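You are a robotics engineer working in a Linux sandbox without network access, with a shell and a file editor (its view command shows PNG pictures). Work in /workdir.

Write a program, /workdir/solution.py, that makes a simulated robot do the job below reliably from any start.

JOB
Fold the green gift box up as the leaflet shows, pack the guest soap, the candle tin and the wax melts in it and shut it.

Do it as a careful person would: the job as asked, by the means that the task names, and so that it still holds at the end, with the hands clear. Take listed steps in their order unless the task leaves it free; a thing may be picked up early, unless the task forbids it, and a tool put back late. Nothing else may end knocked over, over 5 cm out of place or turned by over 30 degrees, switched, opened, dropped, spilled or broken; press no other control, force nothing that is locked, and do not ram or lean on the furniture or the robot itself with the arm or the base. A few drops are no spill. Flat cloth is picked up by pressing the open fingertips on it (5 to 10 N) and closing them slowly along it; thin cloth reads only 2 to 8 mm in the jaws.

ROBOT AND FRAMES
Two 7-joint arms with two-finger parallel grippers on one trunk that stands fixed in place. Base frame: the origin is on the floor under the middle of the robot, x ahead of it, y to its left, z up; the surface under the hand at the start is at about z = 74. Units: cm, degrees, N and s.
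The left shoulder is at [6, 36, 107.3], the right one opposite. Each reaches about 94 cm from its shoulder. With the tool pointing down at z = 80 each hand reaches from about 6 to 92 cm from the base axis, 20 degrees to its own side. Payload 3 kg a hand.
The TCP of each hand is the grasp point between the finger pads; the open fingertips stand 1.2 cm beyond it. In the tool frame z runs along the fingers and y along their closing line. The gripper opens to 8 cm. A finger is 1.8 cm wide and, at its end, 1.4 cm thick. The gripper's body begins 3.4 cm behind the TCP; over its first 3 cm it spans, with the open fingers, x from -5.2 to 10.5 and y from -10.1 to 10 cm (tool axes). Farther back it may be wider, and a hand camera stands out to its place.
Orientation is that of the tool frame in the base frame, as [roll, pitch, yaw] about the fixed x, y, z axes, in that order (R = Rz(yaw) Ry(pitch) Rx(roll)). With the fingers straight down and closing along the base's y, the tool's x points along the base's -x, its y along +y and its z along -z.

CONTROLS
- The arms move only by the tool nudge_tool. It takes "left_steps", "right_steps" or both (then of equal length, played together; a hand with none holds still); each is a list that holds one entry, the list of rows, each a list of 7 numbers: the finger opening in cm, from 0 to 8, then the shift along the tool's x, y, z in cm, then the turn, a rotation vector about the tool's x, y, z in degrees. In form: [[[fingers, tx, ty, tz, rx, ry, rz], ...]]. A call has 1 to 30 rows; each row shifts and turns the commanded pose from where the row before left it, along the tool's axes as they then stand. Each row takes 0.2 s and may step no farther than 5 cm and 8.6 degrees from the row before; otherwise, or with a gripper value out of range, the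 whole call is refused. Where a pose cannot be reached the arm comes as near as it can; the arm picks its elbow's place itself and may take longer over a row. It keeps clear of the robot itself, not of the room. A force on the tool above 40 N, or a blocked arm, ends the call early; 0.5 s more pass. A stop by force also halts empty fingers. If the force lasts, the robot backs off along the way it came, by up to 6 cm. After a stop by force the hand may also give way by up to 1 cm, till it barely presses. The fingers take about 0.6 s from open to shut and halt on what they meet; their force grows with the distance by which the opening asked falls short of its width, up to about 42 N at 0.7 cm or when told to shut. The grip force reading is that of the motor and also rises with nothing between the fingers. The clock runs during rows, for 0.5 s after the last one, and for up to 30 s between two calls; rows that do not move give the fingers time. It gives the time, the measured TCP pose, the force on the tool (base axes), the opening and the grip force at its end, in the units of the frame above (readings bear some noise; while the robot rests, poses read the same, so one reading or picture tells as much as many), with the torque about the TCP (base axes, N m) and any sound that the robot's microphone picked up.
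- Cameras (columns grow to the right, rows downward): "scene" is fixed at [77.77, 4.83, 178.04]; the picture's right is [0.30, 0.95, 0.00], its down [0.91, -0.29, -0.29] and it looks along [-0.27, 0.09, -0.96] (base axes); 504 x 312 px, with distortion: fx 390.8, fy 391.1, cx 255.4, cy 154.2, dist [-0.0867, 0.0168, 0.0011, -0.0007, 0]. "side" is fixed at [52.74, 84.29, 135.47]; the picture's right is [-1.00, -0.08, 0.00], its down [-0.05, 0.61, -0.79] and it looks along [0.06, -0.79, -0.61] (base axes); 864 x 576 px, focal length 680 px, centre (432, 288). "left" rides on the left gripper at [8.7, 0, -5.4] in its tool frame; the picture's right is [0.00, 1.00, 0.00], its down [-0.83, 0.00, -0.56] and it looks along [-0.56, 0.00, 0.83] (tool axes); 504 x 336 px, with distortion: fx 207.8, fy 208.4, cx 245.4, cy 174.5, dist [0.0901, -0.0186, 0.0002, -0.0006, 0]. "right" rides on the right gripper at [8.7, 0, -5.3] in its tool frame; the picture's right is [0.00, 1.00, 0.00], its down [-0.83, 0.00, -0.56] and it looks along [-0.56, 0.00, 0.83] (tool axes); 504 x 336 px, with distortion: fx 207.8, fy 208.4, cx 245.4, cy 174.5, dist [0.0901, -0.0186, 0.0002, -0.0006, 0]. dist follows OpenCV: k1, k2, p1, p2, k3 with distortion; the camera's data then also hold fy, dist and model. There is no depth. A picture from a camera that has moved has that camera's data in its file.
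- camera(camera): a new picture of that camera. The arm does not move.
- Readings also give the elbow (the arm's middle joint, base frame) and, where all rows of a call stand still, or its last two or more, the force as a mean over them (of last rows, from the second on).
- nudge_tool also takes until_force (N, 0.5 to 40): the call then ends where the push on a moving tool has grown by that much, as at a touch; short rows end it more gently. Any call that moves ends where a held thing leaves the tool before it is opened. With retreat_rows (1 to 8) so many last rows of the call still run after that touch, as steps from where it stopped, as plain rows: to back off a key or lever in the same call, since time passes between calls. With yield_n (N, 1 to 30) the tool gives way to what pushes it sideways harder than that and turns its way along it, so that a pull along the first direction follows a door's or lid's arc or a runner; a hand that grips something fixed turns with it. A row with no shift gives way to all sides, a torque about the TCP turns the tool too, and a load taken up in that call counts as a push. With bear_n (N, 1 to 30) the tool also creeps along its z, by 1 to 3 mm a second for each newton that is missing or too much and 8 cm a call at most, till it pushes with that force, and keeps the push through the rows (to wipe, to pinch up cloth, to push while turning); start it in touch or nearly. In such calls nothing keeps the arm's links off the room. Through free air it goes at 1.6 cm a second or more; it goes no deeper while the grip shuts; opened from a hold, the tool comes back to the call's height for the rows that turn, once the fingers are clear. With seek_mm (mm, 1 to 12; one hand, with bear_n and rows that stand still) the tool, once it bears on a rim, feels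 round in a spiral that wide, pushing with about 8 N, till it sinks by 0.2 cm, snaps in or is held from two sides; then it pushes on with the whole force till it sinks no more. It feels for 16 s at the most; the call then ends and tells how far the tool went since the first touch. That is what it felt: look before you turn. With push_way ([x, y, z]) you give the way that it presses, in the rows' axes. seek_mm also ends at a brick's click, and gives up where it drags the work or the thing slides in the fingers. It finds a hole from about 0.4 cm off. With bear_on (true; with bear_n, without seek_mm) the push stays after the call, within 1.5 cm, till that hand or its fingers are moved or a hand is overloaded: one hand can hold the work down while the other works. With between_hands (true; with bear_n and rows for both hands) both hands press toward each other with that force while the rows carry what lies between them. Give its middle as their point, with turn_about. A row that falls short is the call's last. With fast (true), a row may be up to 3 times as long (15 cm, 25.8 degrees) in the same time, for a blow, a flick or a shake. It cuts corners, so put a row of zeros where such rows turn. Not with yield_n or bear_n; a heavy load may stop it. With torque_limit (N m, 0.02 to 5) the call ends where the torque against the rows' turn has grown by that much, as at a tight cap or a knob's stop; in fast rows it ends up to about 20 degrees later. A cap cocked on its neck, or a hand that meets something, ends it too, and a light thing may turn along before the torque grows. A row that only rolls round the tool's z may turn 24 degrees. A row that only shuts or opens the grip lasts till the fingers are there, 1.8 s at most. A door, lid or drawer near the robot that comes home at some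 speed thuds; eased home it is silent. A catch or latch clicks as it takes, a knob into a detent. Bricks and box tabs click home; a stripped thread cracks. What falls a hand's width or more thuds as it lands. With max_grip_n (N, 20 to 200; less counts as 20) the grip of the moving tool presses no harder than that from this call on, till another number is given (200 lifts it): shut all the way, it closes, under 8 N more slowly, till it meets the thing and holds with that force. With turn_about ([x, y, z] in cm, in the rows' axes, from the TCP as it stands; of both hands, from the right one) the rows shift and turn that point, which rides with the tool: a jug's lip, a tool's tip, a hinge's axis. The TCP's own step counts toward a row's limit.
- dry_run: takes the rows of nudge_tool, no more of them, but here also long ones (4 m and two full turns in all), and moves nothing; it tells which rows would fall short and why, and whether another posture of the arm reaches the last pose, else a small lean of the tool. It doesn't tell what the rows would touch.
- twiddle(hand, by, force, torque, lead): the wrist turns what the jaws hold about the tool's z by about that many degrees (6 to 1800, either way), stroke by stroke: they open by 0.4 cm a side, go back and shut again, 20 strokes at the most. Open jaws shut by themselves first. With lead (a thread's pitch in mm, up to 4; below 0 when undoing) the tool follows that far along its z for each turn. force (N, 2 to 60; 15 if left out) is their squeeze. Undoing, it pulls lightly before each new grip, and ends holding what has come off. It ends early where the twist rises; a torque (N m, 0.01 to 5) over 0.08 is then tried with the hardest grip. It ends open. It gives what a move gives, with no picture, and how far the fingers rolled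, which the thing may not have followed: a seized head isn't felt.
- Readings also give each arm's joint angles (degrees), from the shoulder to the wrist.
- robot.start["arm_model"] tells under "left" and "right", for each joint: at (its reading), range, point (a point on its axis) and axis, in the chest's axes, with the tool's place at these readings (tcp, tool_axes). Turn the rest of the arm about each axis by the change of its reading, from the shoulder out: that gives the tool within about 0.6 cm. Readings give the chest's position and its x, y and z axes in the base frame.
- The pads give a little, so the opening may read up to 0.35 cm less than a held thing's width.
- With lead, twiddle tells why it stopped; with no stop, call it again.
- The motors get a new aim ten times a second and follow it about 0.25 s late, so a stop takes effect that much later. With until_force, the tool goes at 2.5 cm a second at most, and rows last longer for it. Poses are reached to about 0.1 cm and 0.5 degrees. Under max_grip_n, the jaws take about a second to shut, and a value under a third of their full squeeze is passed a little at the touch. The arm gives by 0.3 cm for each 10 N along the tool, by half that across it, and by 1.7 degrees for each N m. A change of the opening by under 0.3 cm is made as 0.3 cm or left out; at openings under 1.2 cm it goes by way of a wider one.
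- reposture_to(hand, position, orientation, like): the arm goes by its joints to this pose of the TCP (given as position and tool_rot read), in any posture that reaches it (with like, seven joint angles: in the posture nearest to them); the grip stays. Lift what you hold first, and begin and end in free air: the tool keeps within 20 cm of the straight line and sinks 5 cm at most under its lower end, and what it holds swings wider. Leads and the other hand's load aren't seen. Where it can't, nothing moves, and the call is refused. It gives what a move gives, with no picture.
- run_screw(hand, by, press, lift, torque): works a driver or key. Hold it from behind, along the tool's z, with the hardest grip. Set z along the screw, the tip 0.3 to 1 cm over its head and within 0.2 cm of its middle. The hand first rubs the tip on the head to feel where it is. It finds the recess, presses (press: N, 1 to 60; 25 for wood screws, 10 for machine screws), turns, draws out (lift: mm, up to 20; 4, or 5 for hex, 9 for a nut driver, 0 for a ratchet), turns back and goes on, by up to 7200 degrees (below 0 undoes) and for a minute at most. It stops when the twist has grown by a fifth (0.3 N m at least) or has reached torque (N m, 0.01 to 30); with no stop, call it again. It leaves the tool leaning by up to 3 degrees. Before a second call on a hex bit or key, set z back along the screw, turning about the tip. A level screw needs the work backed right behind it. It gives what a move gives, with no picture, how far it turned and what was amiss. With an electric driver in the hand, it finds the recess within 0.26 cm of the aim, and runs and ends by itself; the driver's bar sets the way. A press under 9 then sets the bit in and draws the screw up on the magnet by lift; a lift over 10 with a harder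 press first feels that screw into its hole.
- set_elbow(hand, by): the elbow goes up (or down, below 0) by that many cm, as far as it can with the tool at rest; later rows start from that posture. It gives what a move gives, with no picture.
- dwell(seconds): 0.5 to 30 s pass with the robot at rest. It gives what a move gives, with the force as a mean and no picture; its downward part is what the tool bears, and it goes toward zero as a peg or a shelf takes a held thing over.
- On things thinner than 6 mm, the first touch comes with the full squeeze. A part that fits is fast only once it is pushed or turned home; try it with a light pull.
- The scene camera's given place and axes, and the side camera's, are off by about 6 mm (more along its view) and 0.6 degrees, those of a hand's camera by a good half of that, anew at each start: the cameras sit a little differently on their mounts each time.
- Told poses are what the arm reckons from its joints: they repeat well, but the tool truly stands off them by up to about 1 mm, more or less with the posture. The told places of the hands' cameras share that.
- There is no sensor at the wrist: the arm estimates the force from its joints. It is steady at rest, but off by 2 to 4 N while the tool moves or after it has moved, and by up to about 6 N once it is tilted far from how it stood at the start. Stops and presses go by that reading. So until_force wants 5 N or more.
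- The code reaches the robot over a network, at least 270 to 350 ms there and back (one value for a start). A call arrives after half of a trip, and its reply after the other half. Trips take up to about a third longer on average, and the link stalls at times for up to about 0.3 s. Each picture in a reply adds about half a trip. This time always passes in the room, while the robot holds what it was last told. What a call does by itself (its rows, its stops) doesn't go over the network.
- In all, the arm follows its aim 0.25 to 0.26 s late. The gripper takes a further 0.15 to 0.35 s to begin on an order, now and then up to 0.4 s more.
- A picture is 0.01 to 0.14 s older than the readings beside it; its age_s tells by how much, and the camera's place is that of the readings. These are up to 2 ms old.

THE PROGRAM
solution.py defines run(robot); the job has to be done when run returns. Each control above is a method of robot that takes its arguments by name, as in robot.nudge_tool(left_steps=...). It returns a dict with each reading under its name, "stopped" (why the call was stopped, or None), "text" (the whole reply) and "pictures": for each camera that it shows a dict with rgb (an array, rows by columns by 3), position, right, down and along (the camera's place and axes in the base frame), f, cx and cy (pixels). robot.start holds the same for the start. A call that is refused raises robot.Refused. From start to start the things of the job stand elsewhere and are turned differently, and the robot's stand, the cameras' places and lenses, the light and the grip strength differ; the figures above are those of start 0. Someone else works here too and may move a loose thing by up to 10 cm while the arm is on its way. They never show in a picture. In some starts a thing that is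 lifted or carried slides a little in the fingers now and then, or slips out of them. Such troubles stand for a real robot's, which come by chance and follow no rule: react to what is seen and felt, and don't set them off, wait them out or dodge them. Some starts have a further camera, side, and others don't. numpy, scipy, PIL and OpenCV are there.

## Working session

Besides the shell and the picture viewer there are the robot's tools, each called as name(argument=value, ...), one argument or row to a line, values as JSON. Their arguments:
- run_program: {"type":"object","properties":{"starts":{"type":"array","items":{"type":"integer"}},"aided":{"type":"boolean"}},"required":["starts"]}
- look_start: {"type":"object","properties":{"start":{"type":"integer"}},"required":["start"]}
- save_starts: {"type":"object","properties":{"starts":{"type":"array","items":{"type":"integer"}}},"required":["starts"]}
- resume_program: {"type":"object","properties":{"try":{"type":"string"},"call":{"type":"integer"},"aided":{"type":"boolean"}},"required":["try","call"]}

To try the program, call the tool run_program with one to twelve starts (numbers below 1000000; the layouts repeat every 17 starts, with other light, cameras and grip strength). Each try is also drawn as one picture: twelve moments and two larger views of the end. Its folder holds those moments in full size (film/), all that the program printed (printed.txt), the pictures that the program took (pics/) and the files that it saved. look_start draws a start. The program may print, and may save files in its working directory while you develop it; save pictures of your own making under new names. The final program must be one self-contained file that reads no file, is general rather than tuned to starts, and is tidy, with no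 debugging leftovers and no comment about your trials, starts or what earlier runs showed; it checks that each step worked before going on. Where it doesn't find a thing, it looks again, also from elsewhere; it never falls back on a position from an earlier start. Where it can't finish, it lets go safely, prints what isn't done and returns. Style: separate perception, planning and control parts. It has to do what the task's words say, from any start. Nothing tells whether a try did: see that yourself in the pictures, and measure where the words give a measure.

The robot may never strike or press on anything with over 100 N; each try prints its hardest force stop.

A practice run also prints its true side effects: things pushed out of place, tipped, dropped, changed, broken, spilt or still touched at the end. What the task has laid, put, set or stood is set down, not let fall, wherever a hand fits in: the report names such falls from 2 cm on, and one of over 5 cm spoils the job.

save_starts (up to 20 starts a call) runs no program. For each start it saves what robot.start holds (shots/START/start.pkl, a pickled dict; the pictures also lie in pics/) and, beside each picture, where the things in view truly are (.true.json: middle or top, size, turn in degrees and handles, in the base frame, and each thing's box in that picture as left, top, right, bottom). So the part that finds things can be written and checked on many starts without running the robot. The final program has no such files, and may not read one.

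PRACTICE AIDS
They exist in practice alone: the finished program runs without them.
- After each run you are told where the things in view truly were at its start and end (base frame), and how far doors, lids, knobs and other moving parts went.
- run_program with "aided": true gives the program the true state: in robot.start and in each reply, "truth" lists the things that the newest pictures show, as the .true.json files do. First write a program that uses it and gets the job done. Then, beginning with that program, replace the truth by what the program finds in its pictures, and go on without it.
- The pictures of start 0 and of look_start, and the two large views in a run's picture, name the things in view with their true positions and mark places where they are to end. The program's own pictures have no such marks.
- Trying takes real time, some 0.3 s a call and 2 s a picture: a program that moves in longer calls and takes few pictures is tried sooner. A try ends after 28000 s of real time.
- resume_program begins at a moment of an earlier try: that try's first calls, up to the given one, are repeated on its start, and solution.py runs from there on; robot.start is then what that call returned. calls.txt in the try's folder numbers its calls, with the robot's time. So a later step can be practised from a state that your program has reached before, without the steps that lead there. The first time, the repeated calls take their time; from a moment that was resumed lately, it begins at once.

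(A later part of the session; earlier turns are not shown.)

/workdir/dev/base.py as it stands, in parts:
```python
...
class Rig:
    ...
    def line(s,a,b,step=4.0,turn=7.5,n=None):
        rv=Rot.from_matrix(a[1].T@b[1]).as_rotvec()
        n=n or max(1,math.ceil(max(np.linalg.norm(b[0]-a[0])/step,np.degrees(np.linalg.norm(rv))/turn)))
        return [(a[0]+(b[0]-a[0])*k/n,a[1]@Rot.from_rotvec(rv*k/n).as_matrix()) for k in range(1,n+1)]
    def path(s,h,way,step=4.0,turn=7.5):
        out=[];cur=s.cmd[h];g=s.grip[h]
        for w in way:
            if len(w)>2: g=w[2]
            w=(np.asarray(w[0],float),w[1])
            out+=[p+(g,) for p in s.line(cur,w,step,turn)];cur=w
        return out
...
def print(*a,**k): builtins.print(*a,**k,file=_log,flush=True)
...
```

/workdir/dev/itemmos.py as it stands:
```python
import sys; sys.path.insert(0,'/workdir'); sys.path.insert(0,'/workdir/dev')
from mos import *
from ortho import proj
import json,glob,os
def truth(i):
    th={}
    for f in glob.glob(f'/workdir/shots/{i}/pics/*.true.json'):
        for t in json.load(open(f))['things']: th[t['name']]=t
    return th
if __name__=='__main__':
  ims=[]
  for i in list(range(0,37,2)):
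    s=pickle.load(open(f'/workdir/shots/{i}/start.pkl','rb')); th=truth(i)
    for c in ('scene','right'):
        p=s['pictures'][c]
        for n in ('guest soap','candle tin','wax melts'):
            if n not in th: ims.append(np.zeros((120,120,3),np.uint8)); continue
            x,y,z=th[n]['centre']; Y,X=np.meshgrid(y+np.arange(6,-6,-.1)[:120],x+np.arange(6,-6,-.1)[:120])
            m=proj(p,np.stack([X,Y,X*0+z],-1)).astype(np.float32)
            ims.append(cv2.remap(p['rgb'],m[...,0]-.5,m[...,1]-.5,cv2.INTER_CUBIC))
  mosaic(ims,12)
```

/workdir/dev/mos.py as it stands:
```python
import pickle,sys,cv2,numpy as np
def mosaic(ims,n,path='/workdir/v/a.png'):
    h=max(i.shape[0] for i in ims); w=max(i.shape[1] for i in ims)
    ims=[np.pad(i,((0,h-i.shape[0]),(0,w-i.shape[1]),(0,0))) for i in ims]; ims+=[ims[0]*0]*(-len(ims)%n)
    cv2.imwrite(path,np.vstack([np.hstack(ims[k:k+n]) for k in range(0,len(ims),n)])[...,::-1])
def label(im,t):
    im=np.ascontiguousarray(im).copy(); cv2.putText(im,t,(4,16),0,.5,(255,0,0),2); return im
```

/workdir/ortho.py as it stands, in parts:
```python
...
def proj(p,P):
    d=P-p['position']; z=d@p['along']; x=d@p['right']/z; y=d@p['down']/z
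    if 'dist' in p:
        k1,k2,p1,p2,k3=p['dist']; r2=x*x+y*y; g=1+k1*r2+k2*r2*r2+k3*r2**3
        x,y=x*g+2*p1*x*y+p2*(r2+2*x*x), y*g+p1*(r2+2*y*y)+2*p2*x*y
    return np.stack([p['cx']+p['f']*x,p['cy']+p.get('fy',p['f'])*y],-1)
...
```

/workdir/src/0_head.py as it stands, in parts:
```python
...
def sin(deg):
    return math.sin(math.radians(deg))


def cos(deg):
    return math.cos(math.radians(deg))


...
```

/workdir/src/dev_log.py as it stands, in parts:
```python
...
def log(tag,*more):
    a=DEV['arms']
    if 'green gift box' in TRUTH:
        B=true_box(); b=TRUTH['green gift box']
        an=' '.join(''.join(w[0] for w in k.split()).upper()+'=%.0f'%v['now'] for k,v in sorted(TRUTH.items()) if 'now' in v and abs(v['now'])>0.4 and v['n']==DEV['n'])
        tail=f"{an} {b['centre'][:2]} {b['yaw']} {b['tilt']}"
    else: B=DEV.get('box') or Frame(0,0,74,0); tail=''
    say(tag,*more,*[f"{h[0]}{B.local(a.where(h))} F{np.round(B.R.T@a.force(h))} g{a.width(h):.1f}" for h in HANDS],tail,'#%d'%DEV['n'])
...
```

View /workdir/v/a.png

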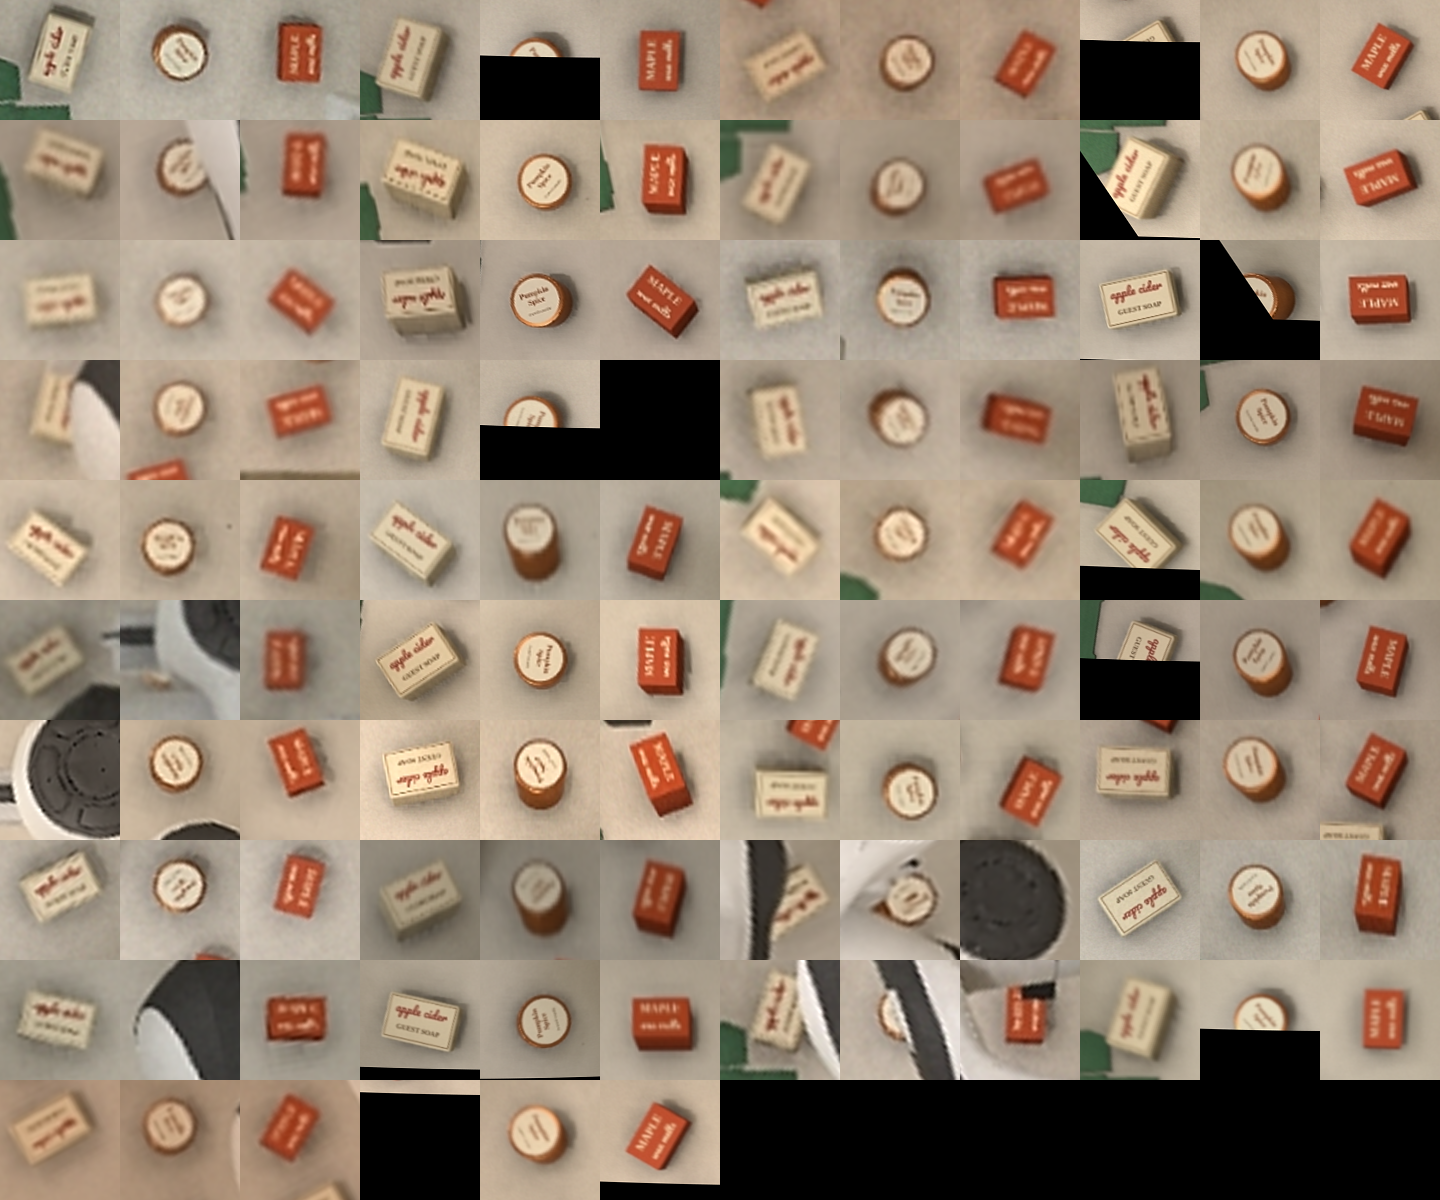

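```bash
cd /workdir; cat > dev/chroma.py <<'E'
import sys; sys.path.insert(0,'/workdir/dev')
from itemmos import *
ims=[]; St={}
for i in range(37):
    s=pickle.load(open(f'/workdir/shots/{i}/start.pkl','rb')); th=truth(i)
    for c in ('scene','right'):
        p=s['pictures'][c]; S=3
        Y,X=np.meshgrid(np.arange(10,-55,-1/S),np.arange(100,30,-1/S)); m=proj(p,np.stack([X,Y,X*0+75.1],-1)).astype(np.float32)
        o=cv2.remap(p['rgb'],m[...,0]-.5,m[...,1]-.5,cv2.INTER_LINEAR); ok=o.sum(2)>0
        L=np.log(cv2.GaussianBlur(o.astype(np.float32),(0,0),1)+8); ch=np.dstack([L[...,0]-L[...,1],L[...,1]-L[...,2]]); ch-=np.median(ch[ok],0)
        if i in(2,4,14,20,28,36): ims+= [o,np.dstack([128+ch[...,0]*500,128+ch[...,1]*700,0*X+128]).clip(0,255).astype(np.uint8)]
        row=[]
        for n in ('guest soap','candle tin','wax melts'):
            if n not in th: continue
            x,y,_=th[n]['centre']; r=np.hypot(X-x,Y-y)
            if ok[r<7].all(): St.setdefault((c,n),[]).append(np.r_[np.median(ch[r<2.2],0),np.median(ch[(r>5)&(r<6.5)],0),np.std(ch[(r>5)&(r<6.5)],0)])
np.set_printoptions(precision=3,suppress=True)
for k,v in St.items(): print(k,len(v)); print(np.percentile(v,[10,50,90],axis=0))
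mosaic(ims,8)
E
python3 dev/chroma.py
```

```text
('scene', 'guest soap') 37
[[ 0.03   0.053 -0.008 -0.027  0.004  0.007]
 [ 0.042  0.066 -0.002 -0.015  0.013  0.021]
 [ 0.055  0.075  0.002 -0.003  0.139  0.076]]
('scene', 'candle tin') 36
[[-0.015 -0.05  -0.019 -0.049  0.003  0.004]
 [ 0.047  0.038 -0.001 -0.017  0.005  0.008]
 [ 0.062  0.053  0.004 -0.006  0.04   0.029]]
('scene', 'wax melts') 37
[[ 0.428  0.162 -0.003 -0.027  0.003  0.005]
 [ 0.5    0.221  0.001 -0.015  0.009  0.01 ]
 [ 0.546  0.283  0.007 -0.004  0.032  0.03 ]]
('right', 'guest soap') 25
[[ 0.033  0.057 -0.007 -0.031  0.003  0.005]
 [ 0.039  0.065 -0.004 -0.021  0.005  0.013]
 [ 0.05   0.075 -0.001 -0.015  0.129  0.069]]
('right', 'wax melts') 34
[[ 0.505  0.195 -0.005 -0.033  0.002  0.004]
 [ 0.542  0.246 -0.003 -0.023  0.004  0.007]
 [ 0.62   0.321  0.001 -0.011  0.017  0.029]]
('right', 'candle tin') 27
[[ 0.032  0.026 -0.008 -0.033  0.003  0.004]
 [ 0.048  0.04  -0.005 -0.022  0.004  0.006]
 [ 0.089  0.067 -0.001 -0.015  0.045  0.029]]
```

View /workdir/v/a.png

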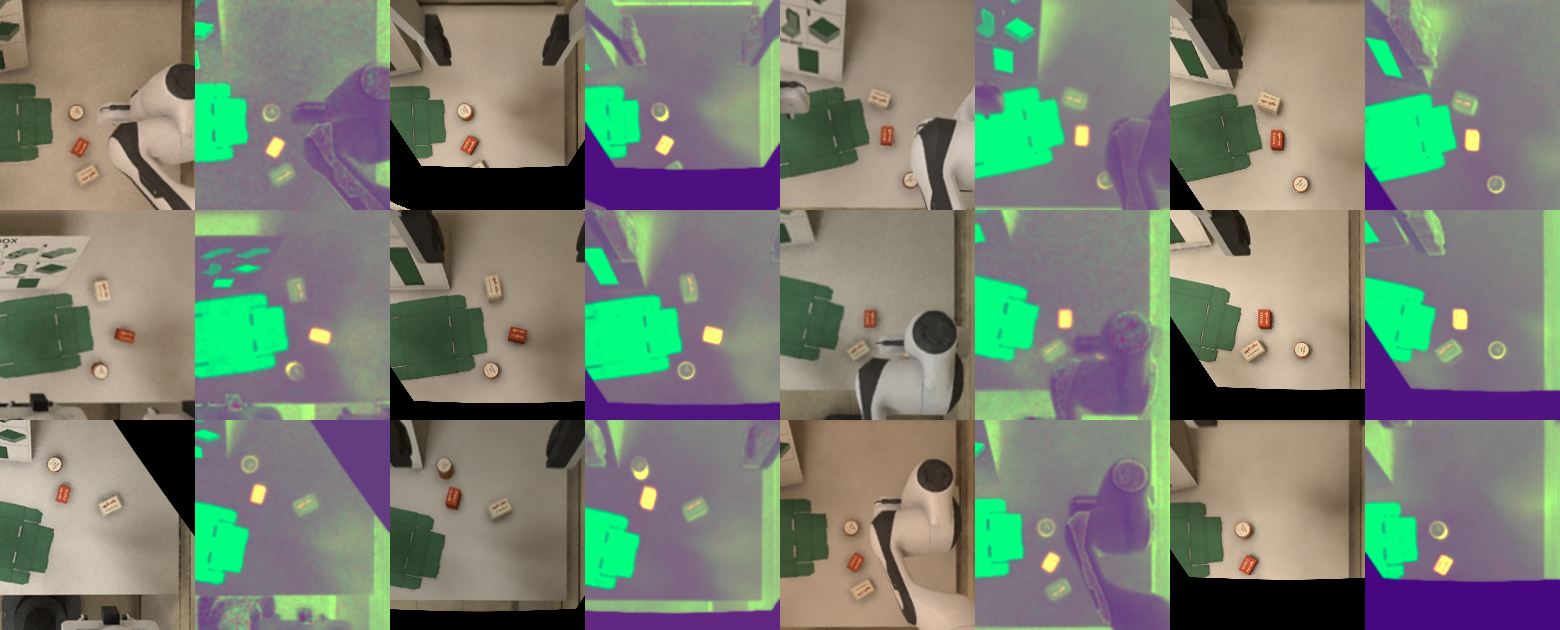

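```bash
cd /workdir; cat > dev/leaf.py <<'E'
import sys; sys.path.insert(0,'/workdir/dev')
from itemmos import *
ims=[]; S=12
for i in (3,8,15,16,20,25,32,33):
    s=pickle.load(open(f'/workdir/shots/{i}/start.pkl','rb')); t=truth(i)['gift box leaflet']; print(i,t['centre'],t['size'],t['yaw'],t['tilt'])
    a=np.radians(t['yaw']+90); u=np.array([np.cos(a),np.sin(a),0]); v=np.array([-np.sin(a),np.cos(a),0]); up=u*np.sin(np.radians(27))+np.array([0,0,np.cos(np.radians(27))])
    base=np.array([*t['centre'][:2],74])-u*t['size'][1]/2
    A,B=np.meshgrid(np.arange(24,-24,-1/S),np.arange(33,-3,-1/S)); p=s['pictures']['scene']
    m=proj(p,base+A[...,None]*v+B[...,None]*up).astype(np.float32); o=cv2.remap(p['rgb'],m[...,0]-.5,m[...,1]-.5,cv2.INTER_CUBIC)
    g=o.astype(np.float32); g=cv2.GaussianBlur(np.log((g[...,1]+8)/(g[...,0]+8)),(0,0),3); g-=np.median(g)
    n,l,st,c=cv2.connectedComponentsWithStats((g>0.12).astype(np.uint8)); print('  ',[(round(24-x/S,1),round(33-y/S,1),int(a[4]/S/S)) for (x,y),a in zip(c[1:].tolist(),st[1:]) if a[4]>4*S*S])
    for k in (-21,0,21): cv2.line(o,((24-k)*S,0),((24-k)*S,999),(255,0,0))
    cv2.line(o,(0,33*S),(999,33*S),(255,0,0)); ims.append(o)
mosaic(ims[:4],2)
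for i in range(17):
    th=truth(i); t=th['gift box leaflet']; a=np.radians(t['yaw']+90); b=th['green gift box']
    print(i,'leaf',np.round(np.array(t['centre'][:2])-9.65*np.array([np.cos(a),np.sin(a)]),1),t['yaw']+90,'box',b['centre'][:2],b['yaw'],*[(th[n]['centre'][:2]) for n in ('guest soap','candle tin','wax melts')])
E
python3 dev/leaf.py
```

```text
Traceback (most recent call last):
  File "/workdir/dev/leaf.py", line 5, in <module>
    s=pickle.load(open(f'/workdir/shots/{i}/start.pkl','rb')); t=truth(i)['gift box leaflet']; print(i,t['centre'],t['size'],t['yaw'],t['tilt'])
                                                                 ~~~~~~~~^^^^^^^^^^^^^^^^^^^^
KeyError: 'gift box leaflet'
```

View /workdir/v/a.png

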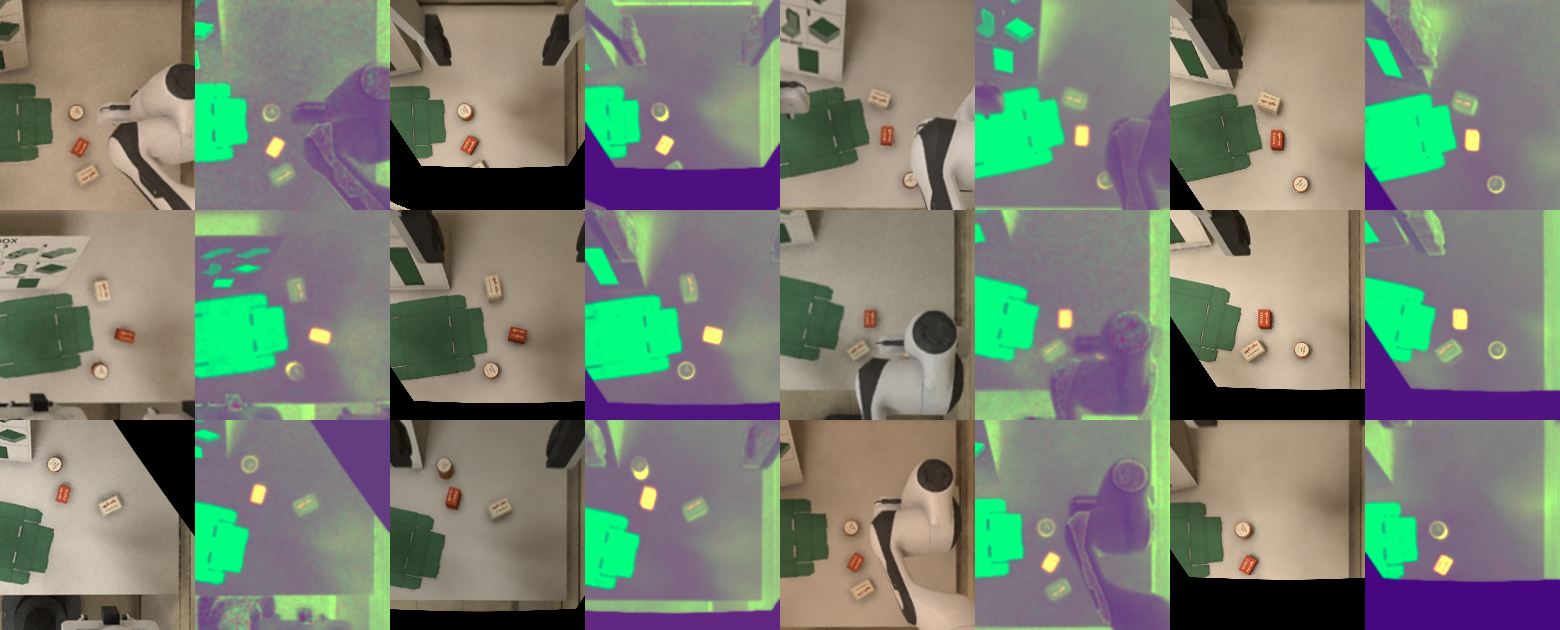

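```bash
cd /workdir; sed -i "s/th\[t\['name'\]\]=t/th['gift box leaflet' if 'leaflet' in t['name'] else t['name']]=t/" dev/itemmos.py; python3 dev/leaf.py
```

```text
Traceback (most recent call last):
  File "/workdir/dev/leaf.py", line 5, in <module>
    s=pickle.load(open(f'/workdir/shots/{i}/start.pkl','rb')); t=truth(i)['gift box leaflet']; print(i,t['centre'],t['size'],t['yaw'],t['tilt'])
                                                                 ~~~~~~~~^^^^^^^^^^^^^^^^^^^^
KeyError: 'gift box leaflet'
```

```bash
cd /workdir; python3 - <<'E'
import sys; sys.path.insert(0,'/workdir/dev')
from itemmos import *
print([i for i in range(37) if 'gift box leaflet' in truth(i)])
print(set(k for i in range(37) for k in truth(i) if 'green gift box' not in k))
E
sed -i "s/for i in (3,8,15,16,20,25,32,33):/for i in [i for i in (8,15,16,20,25,32,33,1,5,22,6,13,30) if 'gift box leaflet' in truth(i)][:6]:/; s/th=truth(i); t=th\['gift box leaflet'\]/th=truth(i); t=th.get('gift box leaflet') or truth(i+17).get('gift box leaflet') or dict(centre=[0,0],yaw=-90)/" dev/leaf.py; python3 dev/leaf.py
```

```text
[0, 2, 5, 6, 17, 18, 19, 21, 24, 27, 31, 34, 36]
{'guest soap', 'candle tin', 'wax melts', 'gift box leaflet'}
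5 [91.6, 12.2, 87.3] [42.0, 19.3, 26.5] -81.0 0
   [(3.9, 24.1, 18), (-6.3, 24.1, 16), (-16.0, 23.9, 18), (11.6, 24.5, 10), (-7.0, 15.2, 14), (3.0, 15.0, 20), (-16.5, 15.2, 29), (-11.4, 5.3, 43), (5.6, 6.8, 9)]
6 [89.5, 11.9, 87.3] [42.0, 19.3, 26.5] -103.0 0
   [(4.6, 23.3, 14), (-5.5, 23.2, 13), (14.3, 22.3, 25), (-15.2, 22.9, 14), (14.9, 14.6, 15), (4.1, 14.2, 16), (-15.7, 14.2, 25), (9.8, 5.1, 45)]
0 leaf [74.5 27.8] -17.0 box [54.9, 8.1] 4.0 [69.3, -9.3] [51.2, -20.0] [61.3, -27.9]
1 leaf [79.5 10.5] 5.0 box [57.3, 4.2] -13.0 [42.4, -15.7] [71.3, -14.5] [74.8, -27.8]
2 leaf [74.1 21.8] 12.0 box [59.5, 12.6] 3.0 [42.4, -18.4] [62.8, -14.6] [51.4, -16.1]
3 leaf [-9.6  0. ] 0 box [65.1, 7.7] -12.0 [53.3, -17.6] [53.4, -33.8] [63.9, -21.4]
4 leaf [75.5 10.6] -12.0 box [54.5, 0.8] 12.0 [65.5, -22.6] [38.8, -33.0] [53.4, -25.1]
5 leaf [82.1 10.7] 9.0 box [51.4, 7.3] -8.0 [45.3, -17.0] [72.0, -13.7] [63.1, -20.7]
6 leaf [80.1 14.1] -13.0 box [58.0, -5.0] -2.0 [44.0, -22.3] [64.4, -35.8] [46.7, -32.6]
7 leaf [77.3 28.6] -7.0 box [60.3, 12.1] 7.0 [62.8, -20.6] [75.5, -21.7] [78.4, -7.5]
8 leaf [-9.6  0. ] 0 box [61.9, 11.9] -6.0 [81.9, -11.3] [52.3, -14.1] [67.1, -20.7]
9 leaf [-9.6  0. ] 0 box [66.3, 14.7] 2.0 [59.3, -25.4] [70.5, -18.2] [66.9, -28.1]
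10 leaf [83.4 18.4] 4.0 box [68.9, 3.2] 11.0 [51.8, -21.4] [48.3, -0.5] [65.7, -23.7]
11 leaf [-9.6  0. ] 0 box [58.8, 12.3] -12.0 [70.3, -26.5] [83.9, -8.1] [74.0, -11.0]
12 leaf [-9.6  0. ] 0 box [58.4, 11.4] 7.0 [60.3, -15.7] [43.3, -11.2] [35.9, -9.2]
13 leaf [-9.6  0. ] 0 box [46.4, 10.0] -7.0 [43.7, -23.3] [57.9, -13.5] [70.6, -15.6]
14 leaf [73.6 11.5] 0.0 box [57.9, -1.8] 8.0 [73.3, -24.1] [46.3, -23.3] [58.0, -31.9]
15 leaf [-9.6  0. ] 0 box [72.4, 14.4] -7.0 [53.7, -16.2] [54.6, -32.6] [79.8, -17.2]
16 leaf [-9.6  0. ] 0 box [64.9, 9.3] -25.0 [62.9, -27.1] [89.0, -27.6] [61.6, -40.0]
```

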